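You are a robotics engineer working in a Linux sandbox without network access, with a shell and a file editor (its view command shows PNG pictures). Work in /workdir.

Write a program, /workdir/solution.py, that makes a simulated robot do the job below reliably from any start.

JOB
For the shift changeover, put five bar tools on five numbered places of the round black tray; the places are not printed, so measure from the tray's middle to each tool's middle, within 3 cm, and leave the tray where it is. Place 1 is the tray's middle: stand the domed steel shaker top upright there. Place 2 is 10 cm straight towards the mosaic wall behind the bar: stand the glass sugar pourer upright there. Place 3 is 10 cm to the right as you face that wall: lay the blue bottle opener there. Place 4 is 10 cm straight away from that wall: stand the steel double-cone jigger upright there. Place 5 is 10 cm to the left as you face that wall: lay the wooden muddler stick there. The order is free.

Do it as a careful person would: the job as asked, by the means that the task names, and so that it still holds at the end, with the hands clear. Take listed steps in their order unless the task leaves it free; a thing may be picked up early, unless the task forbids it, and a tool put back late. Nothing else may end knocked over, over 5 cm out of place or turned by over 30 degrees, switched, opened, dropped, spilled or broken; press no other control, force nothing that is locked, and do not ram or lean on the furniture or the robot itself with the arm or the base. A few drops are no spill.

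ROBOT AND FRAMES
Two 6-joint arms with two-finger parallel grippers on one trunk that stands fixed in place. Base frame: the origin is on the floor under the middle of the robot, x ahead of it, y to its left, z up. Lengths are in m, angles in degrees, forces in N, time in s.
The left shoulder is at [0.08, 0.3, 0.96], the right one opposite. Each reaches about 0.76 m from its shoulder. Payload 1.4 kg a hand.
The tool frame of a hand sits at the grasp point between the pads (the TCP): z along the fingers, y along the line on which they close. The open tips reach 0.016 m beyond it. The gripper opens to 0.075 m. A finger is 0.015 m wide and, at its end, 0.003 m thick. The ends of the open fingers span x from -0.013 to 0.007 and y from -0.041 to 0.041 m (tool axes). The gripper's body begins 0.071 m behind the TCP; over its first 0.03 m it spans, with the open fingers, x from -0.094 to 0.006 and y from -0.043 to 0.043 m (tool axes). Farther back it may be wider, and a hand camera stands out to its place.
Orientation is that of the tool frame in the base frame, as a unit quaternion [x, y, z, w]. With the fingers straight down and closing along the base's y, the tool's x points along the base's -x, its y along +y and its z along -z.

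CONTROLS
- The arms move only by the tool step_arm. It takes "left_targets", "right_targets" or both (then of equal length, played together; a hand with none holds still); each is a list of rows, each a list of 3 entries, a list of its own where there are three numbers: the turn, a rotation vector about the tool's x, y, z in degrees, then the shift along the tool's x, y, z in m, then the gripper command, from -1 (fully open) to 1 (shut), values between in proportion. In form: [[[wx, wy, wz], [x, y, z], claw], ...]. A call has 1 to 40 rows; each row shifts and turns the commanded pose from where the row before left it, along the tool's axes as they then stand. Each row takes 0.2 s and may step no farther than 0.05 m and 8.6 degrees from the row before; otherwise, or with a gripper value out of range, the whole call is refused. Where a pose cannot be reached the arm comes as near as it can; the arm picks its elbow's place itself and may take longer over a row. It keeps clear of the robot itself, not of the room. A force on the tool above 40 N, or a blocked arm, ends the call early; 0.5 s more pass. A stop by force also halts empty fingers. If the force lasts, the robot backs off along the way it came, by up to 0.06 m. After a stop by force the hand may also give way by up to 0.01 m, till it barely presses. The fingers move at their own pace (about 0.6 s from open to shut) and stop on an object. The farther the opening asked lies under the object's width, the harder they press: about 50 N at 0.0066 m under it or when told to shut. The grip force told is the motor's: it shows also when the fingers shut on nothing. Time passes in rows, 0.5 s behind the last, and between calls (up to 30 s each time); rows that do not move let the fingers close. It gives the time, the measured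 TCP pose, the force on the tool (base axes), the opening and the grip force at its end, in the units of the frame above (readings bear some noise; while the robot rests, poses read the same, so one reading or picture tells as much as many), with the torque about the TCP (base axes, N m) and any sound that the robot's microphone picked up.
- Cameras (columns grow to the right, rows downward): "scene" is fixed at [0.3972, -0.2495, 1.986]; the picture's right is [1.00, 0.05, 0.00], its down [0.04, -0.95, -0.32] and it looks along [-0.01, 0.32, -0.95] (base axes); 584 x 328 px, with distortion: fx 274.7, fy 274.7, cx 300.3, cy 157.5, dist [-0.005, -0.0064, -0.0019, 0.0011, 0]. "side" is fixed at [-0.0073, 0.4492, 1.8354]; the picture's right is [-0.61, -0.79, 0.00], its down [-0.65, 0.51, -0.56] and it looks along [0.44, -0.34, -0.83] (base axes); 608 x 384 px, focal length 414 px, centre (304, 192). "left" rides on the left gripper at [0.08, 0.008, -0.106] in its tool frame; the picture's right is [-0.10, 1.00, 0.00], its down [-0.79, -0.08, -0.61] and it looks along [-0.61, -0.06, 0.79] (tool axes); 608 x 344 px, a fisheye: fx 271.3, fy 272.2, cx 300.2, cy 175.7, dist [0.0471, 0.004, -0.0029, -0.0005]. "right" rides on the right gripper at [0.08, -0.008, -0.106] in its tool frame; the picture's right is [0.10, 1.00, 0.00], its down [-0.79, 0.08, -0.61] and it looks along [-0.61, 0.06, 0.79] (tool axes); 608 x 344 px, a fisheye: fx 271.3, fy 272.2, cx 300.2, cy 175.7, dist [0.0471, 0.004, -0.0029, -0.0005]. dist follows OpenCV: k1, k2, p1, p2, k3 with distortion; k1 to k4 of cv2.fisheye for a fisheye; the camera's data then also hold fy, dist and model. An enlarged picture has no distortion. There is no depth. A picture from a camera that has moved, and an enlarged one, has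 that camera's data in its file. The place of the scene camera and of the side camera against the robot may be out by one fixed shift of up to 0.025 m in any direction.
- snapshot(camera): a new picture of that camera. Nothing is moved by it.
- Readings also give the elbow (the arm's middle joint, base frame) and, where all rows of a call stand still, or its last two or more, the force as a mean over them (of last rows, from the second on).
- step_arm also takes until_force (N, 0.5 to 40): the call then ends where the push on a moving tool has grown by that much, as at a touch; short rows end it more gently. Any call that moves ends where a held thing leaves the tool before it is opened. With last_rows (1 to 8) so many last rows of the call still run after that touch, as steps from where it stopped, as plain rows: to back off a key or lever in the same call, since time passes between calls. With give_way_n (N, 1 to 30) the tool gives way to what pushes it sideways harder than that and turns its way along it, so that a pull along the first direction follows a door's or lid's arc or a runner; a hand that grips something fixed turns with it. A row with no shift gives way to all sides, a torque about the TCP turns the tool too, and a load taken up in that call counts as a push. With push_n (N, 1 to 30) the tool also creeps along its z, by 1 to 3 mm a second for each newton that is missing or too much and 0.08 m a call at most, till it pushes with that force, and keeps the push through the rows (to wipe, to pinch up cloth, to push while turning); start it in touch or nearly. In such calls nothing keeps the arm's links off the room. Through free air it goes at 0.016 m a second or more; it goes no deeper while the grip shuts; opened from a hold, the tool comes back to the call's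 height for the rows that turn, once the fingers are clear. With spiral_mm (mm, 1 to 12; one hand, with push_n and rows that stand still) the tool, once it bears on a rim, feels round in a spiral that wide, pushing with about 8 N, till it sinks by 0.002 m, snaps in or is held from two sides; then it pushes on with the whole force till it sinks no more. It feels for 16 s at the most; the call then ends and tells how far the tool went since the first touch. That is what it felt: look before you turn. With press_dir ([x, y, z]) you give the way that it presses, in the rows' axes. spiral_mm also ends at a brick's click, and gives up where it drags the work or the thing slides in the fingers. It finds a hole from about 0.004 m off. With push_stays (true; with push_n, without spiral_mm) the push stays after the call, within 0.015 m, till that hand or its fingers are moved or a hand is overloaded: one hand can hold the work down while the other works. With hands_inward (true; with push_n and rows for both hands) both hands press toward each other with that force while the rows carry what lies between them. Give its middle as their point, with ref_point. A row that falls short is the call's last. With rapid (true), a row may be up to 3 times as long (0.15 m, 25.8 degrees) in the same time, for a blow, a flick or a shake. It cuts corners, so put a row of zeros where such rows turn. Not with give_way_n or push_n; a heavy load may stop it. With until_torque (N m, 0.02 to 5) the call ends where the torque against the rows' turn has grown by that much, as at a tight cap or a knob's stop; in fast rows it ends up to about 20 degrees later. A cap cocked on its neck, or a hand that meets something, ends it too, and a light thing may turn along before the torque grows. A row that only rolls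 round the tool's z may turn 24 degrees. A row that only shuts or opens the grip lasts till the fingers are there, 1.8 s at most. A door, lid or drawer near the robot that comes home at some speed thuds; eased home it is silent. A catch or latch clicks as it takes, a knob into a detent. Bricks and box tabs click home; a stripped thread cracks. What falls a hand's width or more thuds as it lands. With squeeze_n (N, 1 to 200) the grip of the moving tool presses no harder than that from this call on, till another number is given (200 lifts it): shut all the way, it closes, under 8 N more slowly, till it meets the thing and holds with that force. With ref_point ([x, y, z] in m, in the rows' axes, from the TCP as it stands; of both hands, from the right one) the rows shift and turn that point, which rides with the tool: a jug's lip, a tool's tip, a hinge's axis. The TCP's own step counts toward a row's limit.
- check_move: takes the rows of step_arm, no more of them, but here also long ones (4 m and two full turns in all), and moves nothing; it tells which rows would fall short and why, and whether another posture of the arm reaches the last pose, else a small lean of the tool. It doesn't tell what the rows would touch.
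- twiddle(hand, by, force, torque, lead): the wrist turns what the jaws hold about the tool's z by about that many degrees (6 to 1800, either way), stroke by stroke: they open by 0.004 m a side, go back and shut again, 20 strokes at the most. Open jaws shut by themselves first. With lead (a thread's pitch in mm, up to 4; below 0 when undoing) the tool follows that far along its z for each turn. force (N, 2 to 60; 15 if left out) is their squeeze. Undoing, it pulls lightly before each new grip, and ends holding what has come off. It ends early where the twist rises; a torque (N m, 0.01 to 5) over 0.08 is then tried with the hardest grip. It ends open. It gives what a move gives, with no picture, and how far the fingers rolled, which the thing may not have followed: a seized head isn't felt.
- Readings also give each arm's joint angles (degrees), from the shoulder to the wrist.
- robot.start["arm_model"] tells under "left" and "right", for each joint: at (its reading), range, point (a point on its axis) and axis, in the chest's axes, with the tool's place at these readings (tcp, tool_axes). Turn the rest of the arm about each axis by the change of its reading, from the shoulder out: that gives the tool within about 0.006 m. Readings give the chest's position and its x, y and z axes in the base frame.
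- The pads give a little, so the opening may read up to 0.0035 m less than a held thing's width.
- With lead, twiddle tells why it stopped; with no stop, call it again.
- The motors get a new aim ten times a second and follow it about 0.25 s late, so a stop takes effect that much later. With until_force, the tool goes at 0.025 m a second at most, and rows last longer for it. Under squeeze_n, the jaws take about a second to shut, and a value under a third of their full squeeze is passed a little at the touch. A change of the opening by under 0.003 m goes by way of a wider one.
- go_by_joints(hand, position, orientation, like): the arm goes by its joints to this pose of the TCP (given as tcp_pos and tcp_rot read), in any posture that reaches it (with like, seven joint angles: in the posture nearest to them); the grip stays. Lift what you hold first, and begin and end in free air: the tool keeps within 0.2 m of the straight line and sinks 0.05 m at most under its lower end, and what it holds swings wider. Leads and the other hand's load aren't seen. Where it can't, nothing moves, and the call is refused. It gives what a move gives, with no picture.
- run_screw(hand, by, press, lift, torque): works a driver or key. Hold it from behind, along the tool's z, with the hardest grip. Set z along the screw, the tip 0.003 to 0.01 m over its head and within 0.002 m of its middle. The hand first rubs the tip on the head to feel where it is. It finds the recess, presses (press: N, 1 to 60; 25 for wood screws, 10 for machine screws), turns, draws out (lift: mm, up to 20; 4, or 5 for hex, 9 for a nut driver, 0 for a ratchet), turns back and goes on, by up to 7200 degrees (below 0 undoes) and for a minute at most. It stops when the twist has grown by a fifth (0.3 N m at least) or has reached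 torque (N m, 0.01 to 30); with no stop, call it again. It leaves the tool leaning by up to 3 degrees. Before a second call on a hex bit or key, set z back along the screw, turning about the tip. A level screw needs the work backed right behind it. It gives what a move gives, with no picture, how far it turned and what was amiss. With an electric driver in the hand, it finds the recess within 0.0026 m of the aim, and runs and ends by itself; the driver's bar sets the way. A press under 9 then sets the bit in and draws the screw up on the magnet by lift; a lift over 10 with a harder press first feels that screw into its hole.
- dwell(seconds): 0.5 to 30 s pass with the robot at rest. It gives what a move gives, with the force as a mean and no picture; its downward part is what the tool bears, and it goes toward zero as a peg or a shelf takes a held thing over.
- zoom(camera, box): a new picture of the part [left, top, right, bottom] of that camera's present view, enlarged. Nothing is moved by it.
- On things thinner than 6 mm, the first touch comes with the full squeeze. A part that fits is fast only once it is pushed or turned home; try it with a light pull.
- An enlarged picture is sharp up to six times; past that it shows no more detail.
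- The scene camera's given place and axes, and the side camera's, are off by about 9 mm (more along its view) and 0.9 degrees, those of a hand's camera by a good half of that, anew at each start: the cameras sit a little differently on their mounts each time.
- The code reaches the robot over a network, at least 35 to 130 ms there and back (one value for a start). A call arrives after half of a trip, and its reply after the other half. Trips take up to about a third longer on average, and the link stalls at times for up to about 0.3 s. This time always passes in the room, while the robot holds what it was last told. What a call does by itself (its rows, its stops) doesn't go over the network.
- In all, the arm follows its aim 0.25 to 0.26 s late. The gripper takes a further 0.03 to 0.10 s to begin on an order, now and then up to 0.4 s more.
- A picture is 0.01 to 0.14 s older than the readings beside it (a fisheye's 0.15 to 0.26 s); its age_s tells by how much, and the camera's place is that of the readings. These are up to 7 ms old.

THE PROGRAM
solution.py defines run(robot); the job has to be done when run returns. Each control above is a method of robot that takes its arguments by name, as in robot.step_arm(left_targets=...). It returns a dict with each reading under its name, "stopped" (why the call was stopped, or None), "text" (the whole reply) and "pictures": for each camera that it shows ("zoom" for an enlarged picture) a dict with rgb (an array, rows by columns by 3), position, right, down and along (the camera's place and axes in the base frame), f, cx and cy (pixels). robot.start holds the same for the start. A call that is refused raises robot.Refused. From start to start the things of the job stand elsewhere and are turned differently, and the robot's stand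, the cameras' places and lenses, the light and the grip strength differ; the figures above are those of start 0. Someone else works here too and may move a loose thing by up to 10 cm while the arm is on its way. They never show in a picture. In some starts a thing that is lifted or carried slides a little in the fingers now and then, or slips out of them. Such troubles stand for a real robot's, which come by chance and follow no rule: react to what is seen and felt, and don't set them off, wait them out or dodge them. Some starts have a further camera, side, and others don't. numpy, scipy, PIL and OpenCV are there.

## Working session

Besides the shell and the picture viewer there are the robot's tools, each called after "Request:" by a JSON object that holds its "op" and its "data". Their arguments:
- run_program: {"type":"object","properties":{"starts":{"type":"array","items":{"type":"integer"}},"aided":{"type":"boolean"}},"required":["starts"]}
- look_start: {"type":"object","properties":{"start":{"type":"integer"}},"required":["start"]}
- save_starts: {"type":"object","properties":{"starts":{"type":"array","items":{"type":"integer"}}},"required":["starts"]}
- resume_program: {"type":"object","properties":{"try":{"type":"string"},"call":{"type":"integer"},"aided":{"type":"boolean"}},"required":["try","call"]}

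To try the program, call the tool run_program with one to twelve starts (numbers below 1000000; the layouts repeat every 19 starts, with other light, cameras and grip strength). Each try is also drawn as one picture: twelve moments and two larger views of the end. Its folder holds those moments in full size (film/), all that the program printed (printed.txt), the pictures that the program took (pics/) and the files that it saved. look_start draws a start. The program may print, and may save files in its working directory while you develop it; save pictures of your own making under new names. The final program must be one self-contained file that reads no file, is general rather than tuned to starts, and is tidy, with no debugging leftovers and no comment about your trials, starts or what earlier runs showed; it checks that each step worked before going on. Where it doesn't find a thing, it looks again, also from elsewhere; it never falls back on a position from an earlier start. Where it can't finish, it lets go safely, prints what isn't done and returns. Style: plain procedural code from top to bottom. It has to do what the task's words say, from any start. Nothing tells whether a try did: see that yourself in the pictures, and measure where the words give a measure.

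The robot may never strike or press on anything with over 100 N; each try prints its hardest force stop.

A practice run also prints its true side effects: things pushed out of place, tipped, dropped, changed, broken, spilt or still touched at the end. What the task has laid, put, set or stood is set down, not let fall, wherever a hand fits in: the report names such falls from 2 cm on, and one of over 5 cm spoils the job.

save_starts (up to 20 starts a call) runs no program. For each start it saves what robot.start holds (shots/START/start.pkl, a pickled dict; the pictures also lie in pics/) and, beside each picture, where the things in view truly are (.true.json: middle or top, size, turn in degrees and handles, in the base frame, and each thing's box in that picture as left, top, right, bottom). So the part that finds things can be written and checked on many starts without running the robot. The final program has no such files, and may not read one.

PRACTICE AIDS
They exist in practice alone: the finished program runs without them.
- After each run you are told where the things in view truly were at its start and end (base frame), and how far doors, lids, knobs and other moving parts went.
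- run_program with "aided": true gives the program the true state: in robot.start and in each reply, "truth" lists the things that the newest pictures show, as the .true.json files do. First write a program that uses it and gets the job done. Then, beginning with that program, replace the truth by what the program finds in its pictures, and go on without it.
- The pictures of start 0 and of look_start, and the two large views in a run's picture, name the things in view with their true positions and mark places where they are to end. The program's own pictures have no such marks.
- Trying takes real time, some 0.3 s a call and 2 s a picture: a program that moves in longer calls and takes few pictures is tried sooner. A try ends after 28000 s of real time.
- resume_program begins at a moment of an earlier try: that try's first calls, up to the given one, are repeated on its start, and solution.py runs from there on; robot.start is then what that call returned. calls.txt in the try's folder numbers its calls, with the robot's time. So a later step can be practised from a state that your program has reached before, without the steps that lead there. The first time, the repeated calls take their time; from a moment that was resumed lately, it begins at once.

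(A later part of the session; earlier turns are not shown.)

View /workdir/v/scenes0.png

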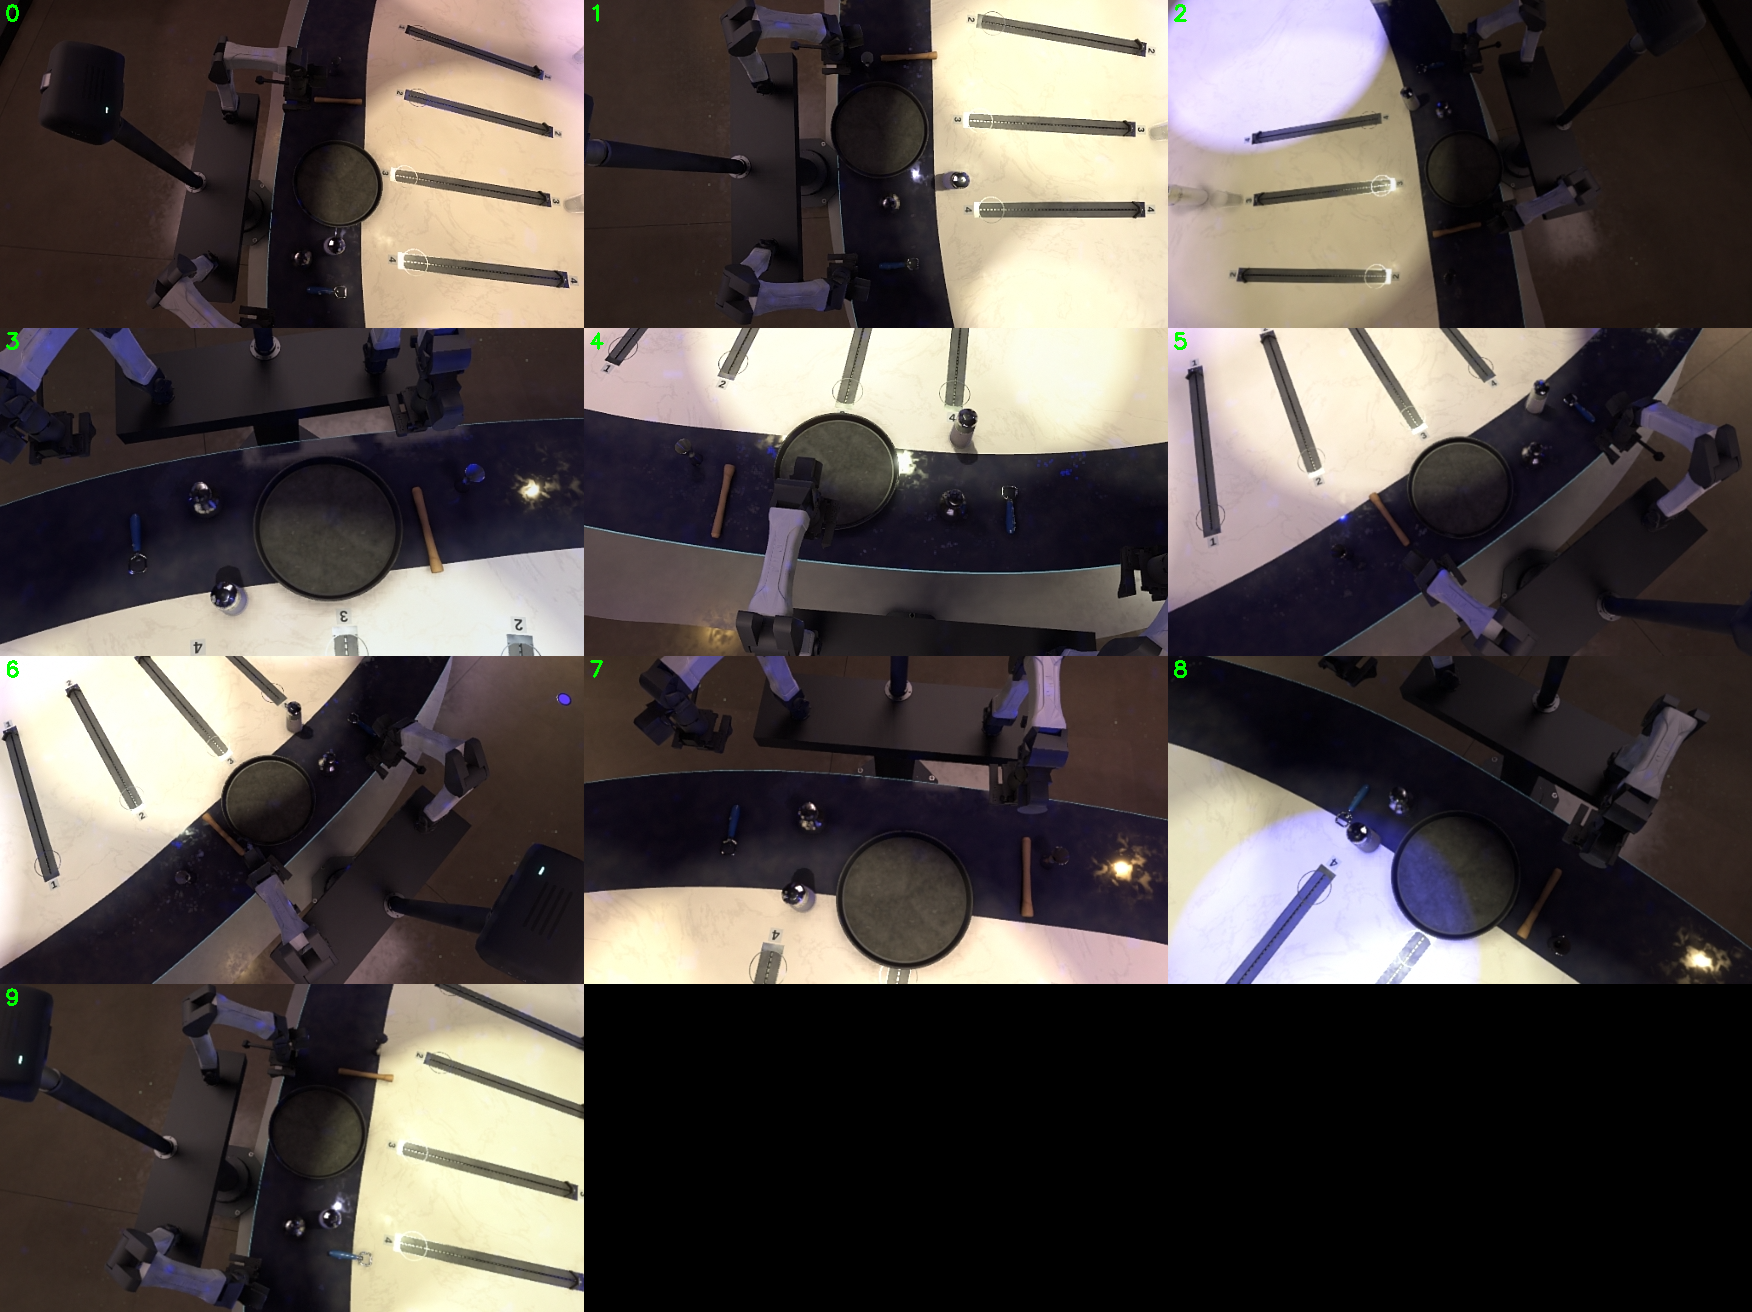

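View /workdir/v/scenes1.png

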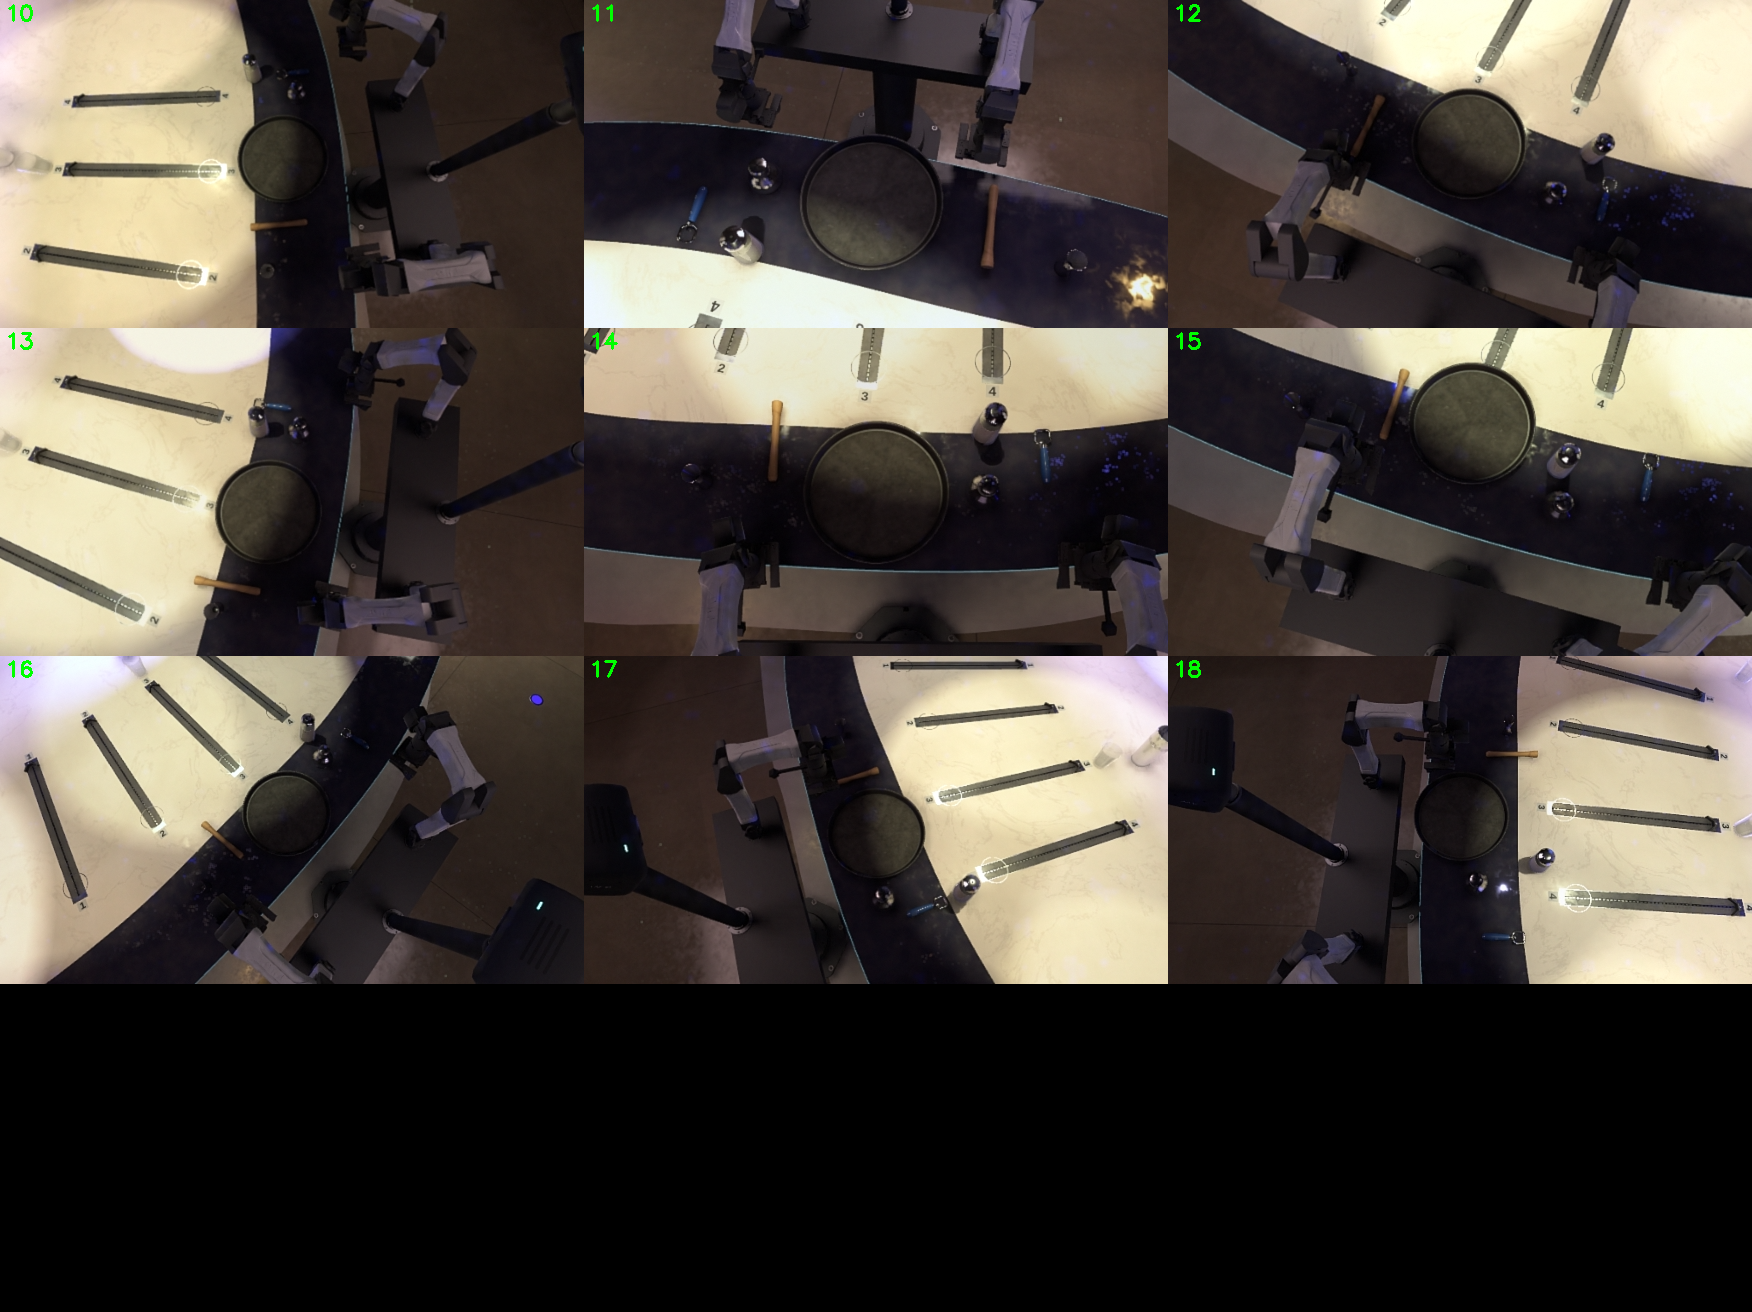

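Request:
{"op": "look_start", "data": {"start": 11}}

```text
t: 0.0
left_tcp_pos: [0.3971, 0.3002, 0.8857]
left_tcp_rot: [0.005, 1.0, 0.004, 0.001]
left_contact_force: [0.4, -0.4, 0.4]
left_ft_torque: [-0.01, 0.01, -0.03]
left_gripper_width: 0.0753
left_finger_force: 0.0
left_joint angles: [0.2, 26.6, 0.0, 93.2, 60.1, 90.5, -0.3]
left_elbow: [0.1961, 0.3, 1.1953]
right_tcp_pos: [0.3976, -0.3032, 0.8846]
right_tcp_rot: [0.0, 1.0, -0.003, 0.002]
right_contact_force: [-0.3, -0.7, 0.3]
right_ft_torque: [0.01, 0.0, -0.01]
right_gripper_width: 0.075
right_finger_force: 0.1
right_joint angles: [-0.3, 26.8, 0.0, 93.2, 59.8, 90.3, -0.3]
right_elbow: [0.198, -0.3018, 1.1964]
chest position: [-0.0, 0.0001, 0.96]
chest axes: [[1.0, 0.0, 0.0], [0.0, 1.0, 0.0], [0.0, 0.0, 1.0]]
pictures: runs/002_start11/pics/000_scene.png, runs/002_start11/pics/000_right.png, runs/002_start11/pics/000_left.png, runs/002_start11/pics/000_side.png
```

Request:
{"op": "look_start", "data": {"start": 4}}

```text
t: 0.0
left_tcp_pos: [0.3056, 0.3008, 1.0331]
left_tcp_rot: [0.0, 1.0, -0.002, 0.0]
left_contact_force: [-0.1, 1.2, -0.1]
left_ft_torque: [-0.04, 0.0, -0.04]
left_gripper_width: 0.0751
left_finger_force: 0.0
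left_joint angles: [-0.3, 4.8, 0.0, 87.5, 87.7, 89.8, -0.3]
left_elbow: [0.1034, 0.3012, 1.2238]
right_tcp_pos: [0.2369, -0.4627, 1.0348]
right_tcp_rot: [0.002, 1.0, -0.004, 0.0]
right_contact_force: [0.2, 0.6, -0.7]
right_ft_torque: [-0.02, 0.01, -0.01]
right_gripper_width: 0.0751
right_finger_force: 0.0
right_joint angles: [-36.1, 1.3, 0.0, 90.7, 87.6, 90.4, -35.9]
right_elbow: [0.0787, -0.3154, 1.2243]
chest position: [0.0, -0.0002, 0.9601]
chest axes: [[1.0, 0.0, 0.0], [0.0, 1.0, 0.0], [0.0, 0.0, 1.0]]
pictures: runs/003_start4/pics/000_scene.png, runs/003_start4/pics/000_right.png, runs/003_start4/pics/000_left.png, runs/003_start4/pics/000_side.png
```

```bash
cd /workdir; python3 -c "
import cv2, numpy as np
a=[cv2.resize(cv2.imread(f'runs/{r}/pics/000_{c}.png'),(876,500)) for r in ['002_start11','003_start4'] for c in ['scene','side']]
cv2.imwrite('v/a.png',np.vstack([np.hstack(a[:2]),np.hstack(a[2:])]))
import pickle
ims=[]
for s in range(12):
    d=pickle.load(open(f'shots/{s}/start.pkl','rb'))['pictures']
    im=d['side']['rgb'][:,:,::-1].copy()
    cv2.putText(im,str(s),(5,20),0,0.7,(0,255,0),2)
    ims.append(im)
cv2.imwrite('v/sides.png',np.vstack([np.hstack(ims[i*3:i*3+3]) for i in range(4)]))
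"
```

```text
(no output)
```

View /workdir/v/a.png

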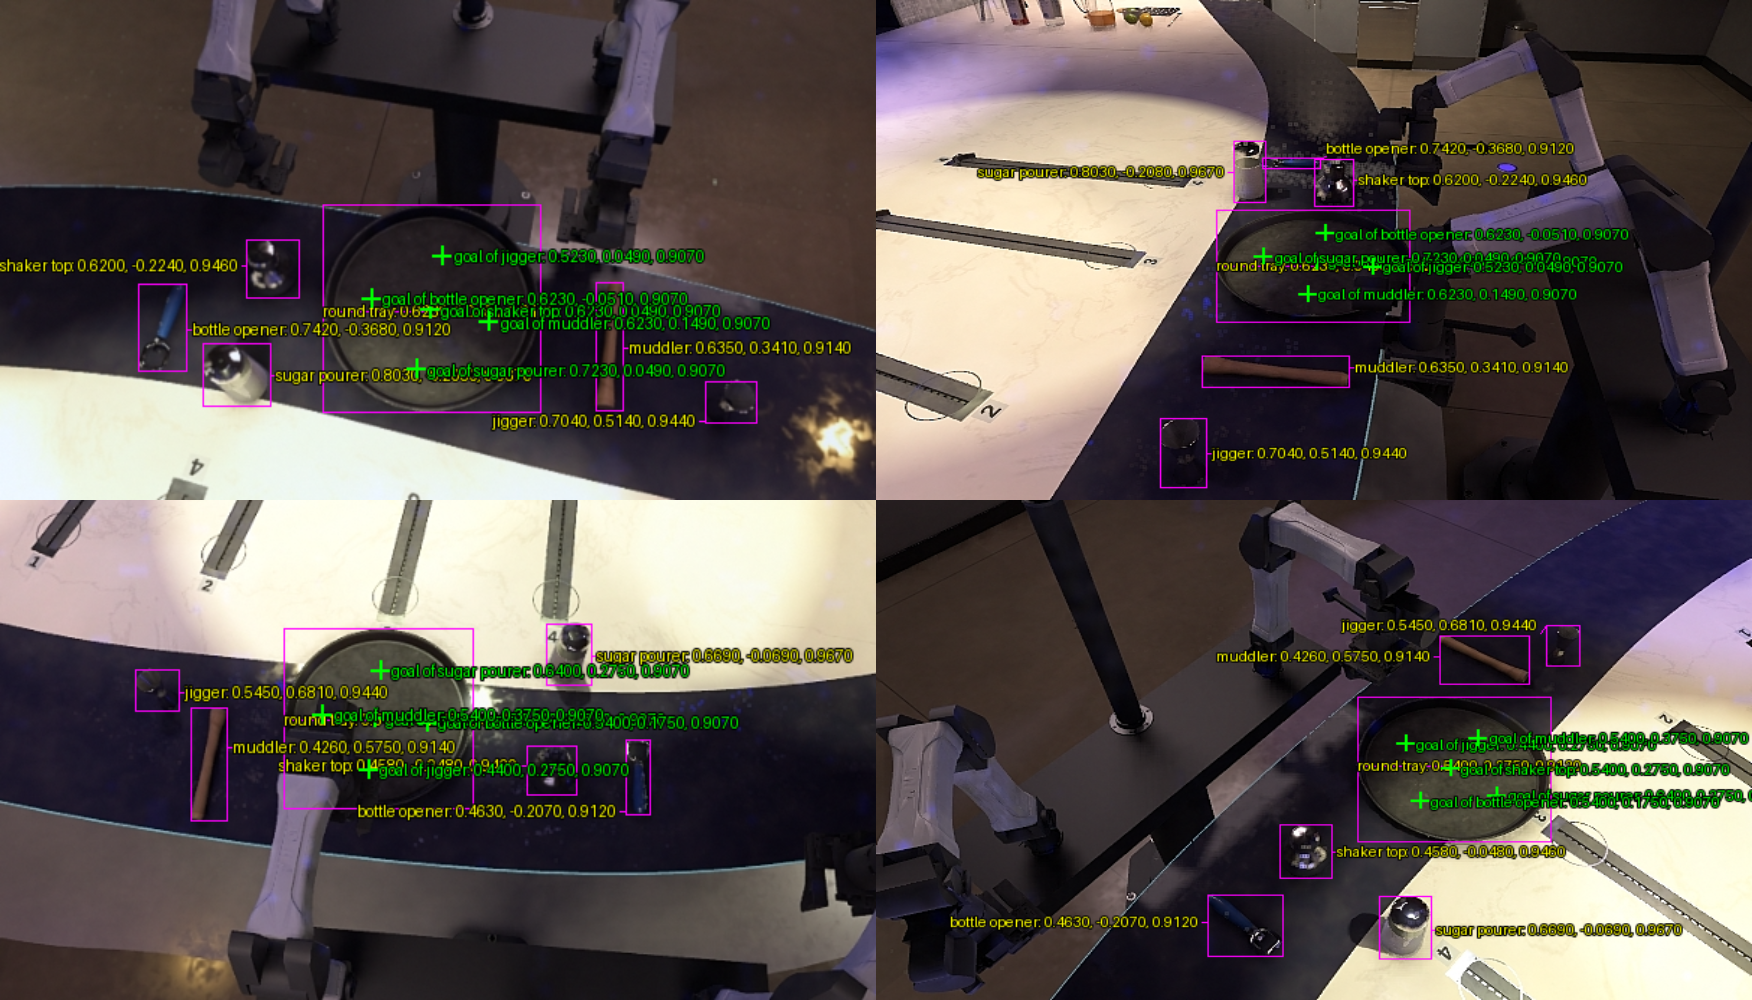

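View /workdir/v/sides.png

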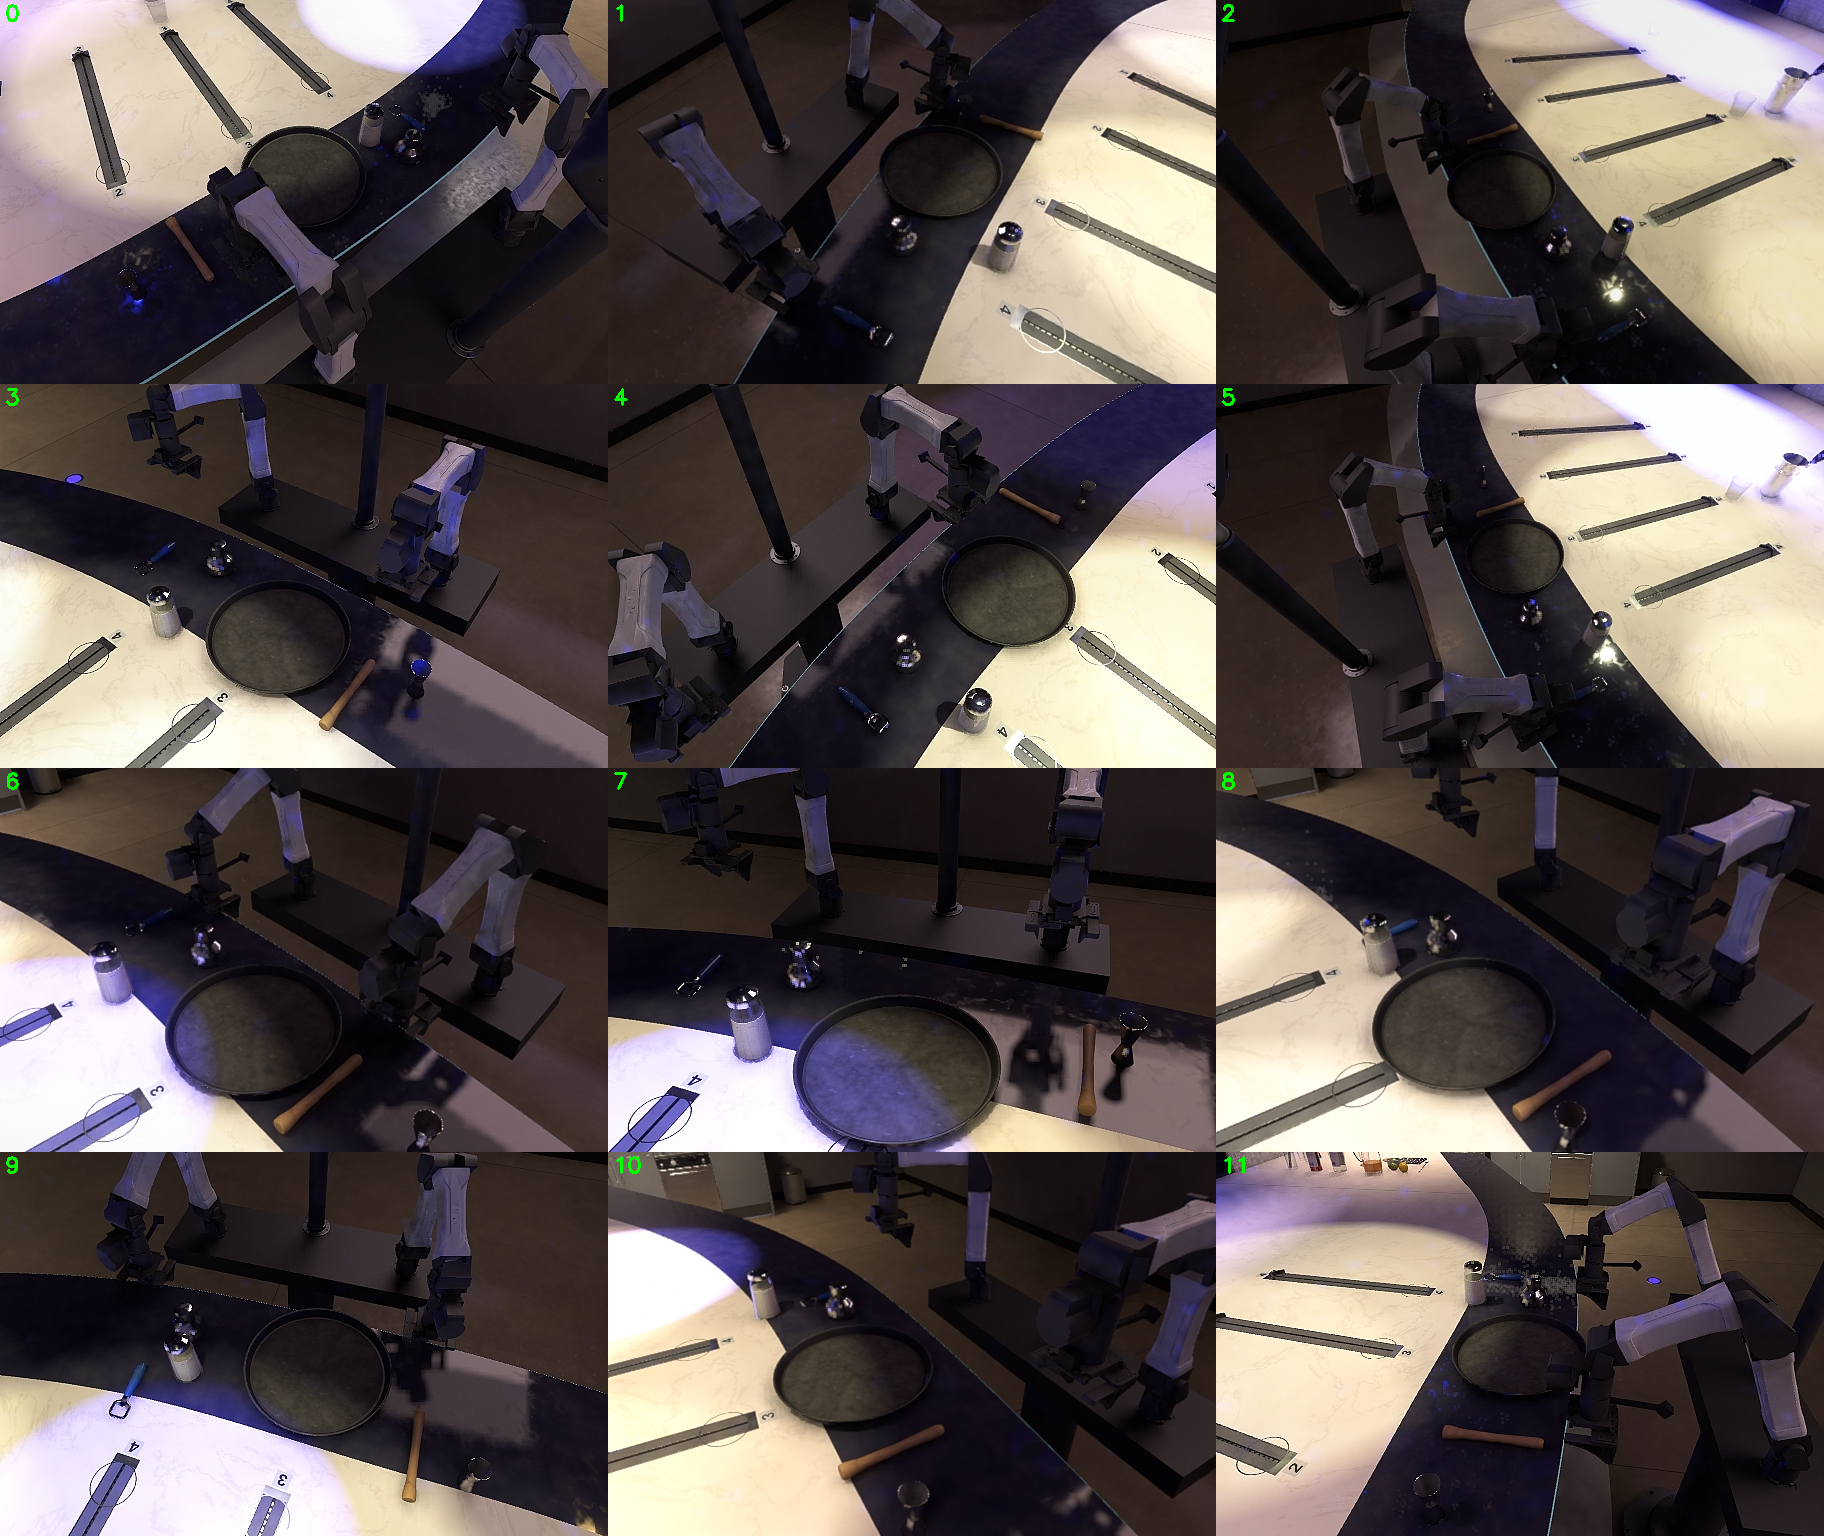

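```bash
mkdir -p /workdir/dev; cd /workdir; cat > dev/common.py <<'EOF'
import pickle, json, glob, numpy as np
def truth(s):
    T={}
    for f in glob.glob(f'/workdir/shots/{s}/pics/*.true.json'):
        for t in json.load(open(f))['things']: T[t['name']]=t
    return T
def start(s):
    return pickle.load(open(f'/workdir/shots/{s}/start.pkl','rb'))
EOF
cat > dev/reach.py <<'EOF'
from common import *
def need(p,z,side):
    r=np.hypot(p[0]-0.06,p[1]-0.3*side)
    for th in range(0,95):
        t=np.radians(th)
        a=r-0.2405*np.sin(t)+0.0435*np.cos(t)-0.02; h=z+0.2405*np.cos(t)+0.0435*np.sin(t)-0.96
        if np.hypot(a,h)<0.508: return th
    return 99
off={'shaker top':(0,0,0.98),'sugar pourer':(0.1,0,1.0),'bottle opener':(-0.03,-0.1,0.915),'jigger':(-0.1,0,0.96),'muddler':(-0.02,0.1,0.915)}
for s in range(19):
    T=truth(s); c=T['round tray']['centre']
    line=f'{s:2d} '
    for n,o in off.items():
        p=T[n].get('handles',[T[n]['centre']])[0]
        g=(c[0]+o[0],c[1]+o[1])
        line+=f"| {n[:6]} L{need(p,o[2],1):2d}>{need(g,o[2]+.007,1):2d} R{need(p,o[2],-1):2d}>{need(g,o[2]+.007,-1):2d} "
    print(line)
EOF
cd dev; python3 reach.py
```

```text
 0 | shaker L54>30 R 0>37 | sugar  L63>51 R16>57 | bottle L99>31 R 0>13 | jigger L19>10 R99>18 | muddle L 0>10 R99>41 
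 1 | shaker L50>15 R14>40 | sugar  L99>37 R69>59 | bottle L99>13 R 0>14 | jigger L 0> 0 R81>24 | muddle L16> 0 R99>47 
 2 | shaker L50>11 R15>42 | sugar  L99>34 R43>60 | bottle L99> 8 R 2>16 | jigger L43> 0 R99>26 | muddle L 6> 0 R99>50 
 3 | shaker L43>23 R 0>41 | sugar  L82>44 R45>61 | bottle L99>21 R 0>16 | jigger L 0> 0 R99>24 | muddle L 3> 2 R83>47 
 4 | shaker L27>18 R15>82 | sugar  L70>41 R55>99 | bottle L42> 7 R 0>49 | jigger L43> 0 R99>61 | muddle L 0> 6 R99>99 
 5 | shaker L39>23 R12>55 | sugar  L99>45 R37>78 | bottle L99>19 R 0>29 | jigger L36> 0 R99>38 | muddle L14> 6 R99>64 
 6 | shaker L55>33 R 5>42 | sugar  L99>54 R52>63 | bottle L99>33 R 0>19 | jigger L19>12 R99>23 | muddle L 8>13 R66>46 
 7 | shaker L45>42 R 0>57 | sugar  L89>65 R42>84 | bottle L99>40 R 0>33 | jigger L 6>21 R99>37 | muddle L 0>25 R99>63 
 8 | shaker L51>37 R 9>49 | sugar  L89>59 R41>72 | bottle L87>36 R 9>26 | jigger L27>16 R99>30 | muddle L 0>19 R68>54 
 9 | shaker L52>15 R 2>47 | sugar  L65>37 R32>66 | bottle L99>11 R31>21 | jigger L51> 0 R99>31 | muddle L25> 0 R99>55 
10 | shaker L99>53 R 6>31 | sugar  L99>76 R50>53 | bottle L99>58 R 0>11 | jigger L37>35 R99> 8 | muddle L19>30 R53>30 
11 | shaker L93>46 R35>56 | sugar  L99>70 R83>84 | bottle L99>45 R48>34 | jigger L58>25 R99>36 | muddle L22>28 R99>62 
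12 | shaker L58>31 R10>49 | sugar  L99>53 R45>71 | bottle L99>29 R 4>25 | jigger L46> 9 R99>30 | muddle L 0>13 R99>55 
13 | shaker L57>31 R16>56 | sugar  L93>53 R48>80 | bottle L99>28 R24>31 | jigger L45> 8 R99>37 | muddle L26>14 R99>64 
14 | shaker L52>22 R17>45 | sugar  L99>44 R50>65 | bottle L99>20 R19>20 | jigger L25> 0 R99>27 | muddle L24> 3 R99>51 
15 | shaker L44>35 R 0>53 | sugar  L58>57 R21>78 | bottle L99>32 R 9>30 | jigger L18>13 R99>35 | muddle L 8>17 R99>60 
16 | shaker L99>41 R21>27 | sugar  L99>61 R50>48 | bottle L99>44 R 6> 4 | jigger L21>23 R99> 5 | muddle L27>18 R67>27 
17 | shaker L31>13 R 0>42 | sugar  L99>35 R50>61 | bottle L51>10 R 6>16 | jigger L25> 0 R99>26 | muddle L 0> 0 R89>50 
18 | shaker L37> 0 R12>37 | sugar  L72>22 R64>53 | bottle L75> 0 R 7> 9 | jigger L36> 0 R99>22 | muddle L19> 0 R99>46 
```

```bash
cd /workdir; cat > dev/kin.py <<'EOF'
import numpy as np
from scipy.spatial.transform import Rotation as Rot

SIDE = {"left": 1.0, "right": -1.0}
UPPER, FORE, FORE_BEND = 0.264, 0.2522, np.radians(13.76)
WRIST, HAND, FINGER_OFFSET = 0.0739, 0.1666, 0.044
JOINT_LOW = np.radians([-148, -88, 14, -88, -88, -118])
JOINT_HIGH = np.radians([148, 118, 175, 88, 88, 118])

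def tool_axes(yaw, tilt, roll=0.0):
    return (Rot.from_euler("ZYZ", [yaw, 180 - tilt, roll], degrees=True)).as_matrix()

def ik(hand, p, R):
    base = np.array([0.06, 0.3 * SIDE[hand], 0.96])
    w = p + R @ [-FINGER_OFFSET, 0, -HAND] - base
    q1 = np.arctan2(w[1], w[0])
    out = np.array([np.cos(q1), np.sin(q1), 0]); across = np.array([-out[1], out[0], 0])
    z = R[:, 2]
    swing = np.arcsin(np.clip(z @ across, -1, 1))
    pitch = np.arctan2(z @ out, z[2]) % (2 * np.pi)
    a = w @ out - 0.02 - WRIST * np.sin(pitch); h = w[2] - WRIST * np.cos(pitch)
    d = np.hypot(a, h)
    c = (d * d - UPPER**2 - FORE**2) / (2 * UPPER * FORE)
    bend = np.arccos(np.clip(c, -1, 1))
    q2 = np.arctan2(a, h) - np.arctan2(FORE * np.sin(bend), UPPER + FORE * np.cos(bend))
    q3 = bend + FORE_BEND
    q4 = pitch - q2 - q3
    x0 = np.cos(pitch) * out - np.sin(pitch) * np.array([0, 0, 1.0])
    roll = np.arctan2(np.cross(x0, R[:, 0]) @ z, x0 @ R[:, 0])
    return np.array([q1, q2, q3, q4, swing, roll]), d
EOF
cd dev; python3 -c "
from common import *; from kin import *
np.set_printoptions(precision=2,suppress=True)
for s in [0,1,6,11]:
    d=start(s)
    for h in SIDE:
        q,dd=ik(h,np.array(d[h+'_tcp_pos']),Rot.from_quat(d[h+'_tcp_rot']).as_matrix())
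        print(np.degrees(q),d[h+'_joint angles'])
print(tool_axes(0,0),tool_axes(0,45))
"
cat > /workdir/dev/explore1.py <<'EOF'
import pickle
LOG=[]
def pose(r,h): return np.array(r[h+'_tcp_pos']), Rot.from_quat(r[h+'_tcp_rot']).as_matrix()
def rows_to(p0,R0,p1,R1,claw,step=0.04,turn=7):
    rv=Rot.from_matrix(R0.T@R1).as_rotvec()
    n=int(max(1,np.ceil(np.linalg.norm(p1-p0)/step),np.ceil(np.degrees(np.linalg.norm(rv))/turn)))
    rows=[];R=R0
    for i in range(n):
        rows.append([list(np.degrees(rv/n)),list(R.T@((p1-p0)/n)),claw]); R=R@Rot.from_rotvec(rv/n).as_matrix()
    return rows
def run(robot):
    np.set_printoptions(precision=4,suppress=True)
    print([m for m in dir(robot) if not m.startswith('_')])
    r=robot.start
    T={t['name']:t for t in r['truth']} if isinstance(r['truth'],list) else r['truth']
    print(r['truth'])
    cmd={h:pose(r,h) for h in SIDE}
    def go(h,p,R,claw=-1,tag=''):
        p=np.array(p,float)
        r=robot.step_arm(**{h+'_targets':rows_to(*cmd[h],p,R,claw)})
        cmd[h]=(p,R); pm,Rm=pose(r,h)
        print(tag,h,'t',r['t'],'err',pm-p,np.degrees(Rot.from_matrix(Rm@R.T).as_rotvec()),r['stopped'],r[h+'_contact_force'],r[h+'_joint angles'],list(r['pictures']))
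        LOG.append((tag,r)); return r
    def pic(c,tag):
        r=robot.snapshot(camera=c); LOG.append((tag,r)); return r
    for h in SIDE:
        s=SIDE[h]
        go(h,[cmd[h][0][0],cmd[h][0][1],1.03],cmd[h][1])
        r=go(h,[0.25,0.55*s,1.12],tool_axes(50*s,25))
    print(r['text'])
    for i in range(3): go('right',*cmd['right'],tag='null')
    r=pic('scene','park'); print(r['text'])
    for n,t in T.items():
        for c in ['scene','side']:
            P=robot.start['pictures'][c]
            d=np.array(t['centre'])-P['position']; z=d@P['along']
            u=P['cx']+P['f']*(d@P['right'])/z; v=P['cy']+P['f']*(d@P['down'])/z
            w=P['f']*(0.25 if n=='round tray' else 0.13)/z
            try:
                r=robot.zoom(camera=c,box=[int(u-w),int(v-w),int(u+w),int(v+w)]); LOG.append(('zoom '+c+' '+n,r))
                print(n,c,[int(u-w),int(v-w),int(u+w),int(v+w)],{k:(v if k!='rgb' else v.shape) for k,v in r['pictures']['zoom'].items()})
            except robot.Refused as e: print('refused',e)
    print(r['text'])
    for h,n,tilt,z in [('right','shaker top',30,0.98),('right','sugar pourer',55,1.0),('right','bottle opener',20,0.915),('left','jigger',40,0.96),('left','muddler',20,0.915)]:
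        c=np.array(T[n]['centre']); c[2]=z
        yaw=np.degrees(np.arctan2(c[1]-0.3*SIDE[h],c[0]-0.06))
        R=tool_axes(yaw,tilt)
        p=c-R[:,2]*0.12; 
        go(h,[p[0],p[1],1.15],R,tag='hi '+n); pic(h,'hi '+n)
        p[2]=max(p[2],1.08 if n=='sugar pourer' else 0)
        go(h,p,R,tag='pre '+n); robot.dwell(seconds=0.5); pic(h,'pre '+n)
        r=robot.zoom(camera=h,box=[200,40,440,300]); LOG.append(('prezoom '+n,r))
        pic('scene','prescene '+n)
        go(h,[p[0],p[1],1.15],R)
    pickle.dump(LOG,open('log.pkl','wb'))
EOF
cat kin.py explore1.py > ../solution.py
```

```text
[ 0.3   4.82 87.37 87.59 -0.34  0.3 ] [-0.3, 4.8, 0.0, 87.4, 87.6, 89.7, -0.2]
[-36.14   1.36  90.71  87.52  -0.56 -35.8 ] [-36.2, 1.3, 0.0, 90.8, 87.5, 90.5, -35.9]
[ 15.3    6.95 118.88  53.22  -0.03  15.99] [-15.3, 6.9, 0.0, 118.9, 53.2, 90.0, -16.0]
[-15.51   7.23 119.04  53.39  -0.38 -16.08] [-15.5, 7.3, 0.0, 119.1, 53.3, 90.4, -16.1]
[-11.09   7.52 118.63  53.42  -0.38 -10.98] [11.1, 7.6, 0.0, 118.6, 53.5, 89.6, 11.0]
[-15.56   7.25 118.99  53.3    0.49 -16.13] [-15.5, 7.2, 0.0, 119.0, 53.2, 89.6, -16.0]
[-0.24 26.61 93.21 60.07  0.46  0.34] [0.2, 26.6, 0.0, 93.2, 60.1, 90.5, -0.3]
[-0.33 26.68 93.34 59.75 -0.34 -0.33] [-0.3, 26.8, 0.0, 93.2, 59.8, 90.3, -0.3]
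[[-1.  0.  0.]
 [ 0.  1.  0.]
 [-0.  0. -1.]] [[-0.71  0.    0.71]
 [ 0.    1.    0.  ]
 [-0.71  0.   -0.71]]
```

Request:
{"op": "run_program", "data": {"starts": [3], "aided": true}}

```text
start 3: the program ran to its end; ended at 36 s after 60 calls; force stops 0; side effects: none; picture: runs/004_start3/film.png
truly, at the start (base frame, m): shaker top middle [0.408, -0.197, 0.946], turned -145.0 degrees; round tray middle [0.513, 0.081, 0.912], turned -90.0 degrees; sugar pourer middle [0.649, -0.158, 0.967], turned 103.0 degrees; bottle opener middle [0.485, -0.369, 0.912], turned 0.0 degrees; jigger middle [0.464, 0.424, 0.944], turned 88.0 degrees; muddler middle [0.558, 0.308, 0.914], turned 0.0 degrees
truly, at the end (base frame, m): shaker top middle [0.408, -0.197, 0.946], turned -145.0 degrees; round tray middle [0.513, 0.081, 0.912], turned -90.0 degrees; sugar pourer middle [0.649, -0.158, 0.967], turned 103.0 degrees; bottle opener middle [0.485, -0.369, 0.912], turned 0.0 degrees; jigger middle [0.464, 0.424, 0.944], turned 88.0 degrees; muddler middle [0.558, 0.308, 0.914], turned 0.0 degrees
{'position': array([1.1459, 0.5963, 1.9029]), 'right': array([-0.5707,  0.8212,  0.    ]), 'down': array([ 0.5733,  0.3984, -0.7159]), 'along': array([-0.5879, -0.4086, -0.6982]), 'f': 1702.2, 'cx': 160.4, 'cy': -183.9, 'age_s': 0.103, 'rgb': (384, 608, 3)}
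3.23 times; it has an f, cx and cy of its own
hi shaker top right t 11.7 err [-0.004   0.0015 -0.0003] [ 0.1841 -0.0673 -0.2522] None [-4.8, -2.4, -6.8] [17.0, -0.2, 0.0, 65.8, 84.3, 90.2, 0.7] []
pre shaker top right t 12.7 err [-0.0002  0.0014 -0.0019] [-0.0519  0.3758 -0.0613] None [2.9, 1.0, 3.1] [16.8, -7.1, 0.0, 89.8, 67.7, 90.2, 0.4] []
 right t 14.9 err [-0.0017  0.0009 -0.0023] [ 0.0159 -0.0917 -0.0624] None [-3.8, -0.7, -7.9] [16.8, -0.1, 0.0, 66.3, 83.7, 90.1, 0.3] []
hi sugar pourer right t 16.7 err [-0.0032  0.0018  0.0011] [-0.0902  0.1551  0.2686] None [3.9, -0.4, 2.7] [13.9, 20.1, 0.0, 55.9, 49.2, 90.1, -0.1] []
pre sugar pourer right t 17.7 err [ 0.0024  0.0042 -0.0062] [-0.3223  0.799   0.3121] None [6.1, 0.8, 4.1] [14.0, 15.9, 0.0, 79.6, 30.4, 90.2, -0.1] []
 right t 19.9 err [-0.0006  0.0028  0.0027] [ 0.0006 -0.6083  0.2671] None [-7.7, -1.4, -8.6] [13.9, 20.1, 0.0, 56.1, 48.2, 90.1, -0.1] []
hi bottle opener right t 21.2 err [0.058  0.0787 0.0042] [  0.1449 -18.63     9.7802] None [-5.7, -0.4, -7.1] [1.7, 30.1, 0.0, 27.8, 83.6, 89.4, 1.6] []
pre bottle opener right t 22.6 err [ 0.0773  0.081  -0.0012] [  0.33   -14.6419   9.9033] None [5.9, -0.8, 3.0] [2.0, 20.7, 0.0, 73.4, 51.3, 89.5, 1.7] []
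 right t 25.3 err [0.0618 0.0798 0.0066] [  0.087  -19.3531   9.7739] None [-5.3, -1.0, -7.5] [1.9, 30.7, 0.0, 26.5, 83.5, 89.4, 1.7] []
hi jigger left t 27.1 err [-0.0012 -0.0017 -0.001 ] [-0.2988  0.375  -0.2642] None [-2.8, -2.0, -3.3] [-17.0, -1.3, 0.0, 71.8, 70.0, 89.7, 0.0] []
pre jigger left t 28.4 err [ 0.0037 -0.0007 -0.0021] [-0.2601  0.3809 -0.3707] None [3.5, 1.4, 3.6] [-16.9, -8.6, 0.0, 102.7, 46.3, 89.7, -0.1] []
 left t 30.8 err [ 0.001  -0.0006 -0.0018] [-0.1009 -0.2189 -0.2226] None [-3.5, -1.2, -5.9] [-17.0, -1.7, 0.0, 72.8, 68.7, 89.8, 0.0] []
hi muddler left t 31.7 err [-0.0697  0.0509 -0.0009] [  1.8377 -11.5161   8.3761] None [-0.7, 0.5, -0.3] [-8.0, 22.0, 0.0, 38.8, 87.7, 91.4, 0.7] []
pre muddler left t 33.4 err [-0.0459  0.0564 -0.0004] [  1.6768 -10.5708   8.5807] None [2.9, -0.1, 0.7] [-8.4, 13.7, 0.0, 80.8, 54.9, 91.2, 0.7] []
 left t 36.0 err [-0.0711  0.0517 -0.0002] [  1.7976 -11.5152   8.6015] None [-9.0, 0.0, -10.1] [-8.2, 21.6, 0.0, 39.3, 87.5, 91.4, 0.8] []
```

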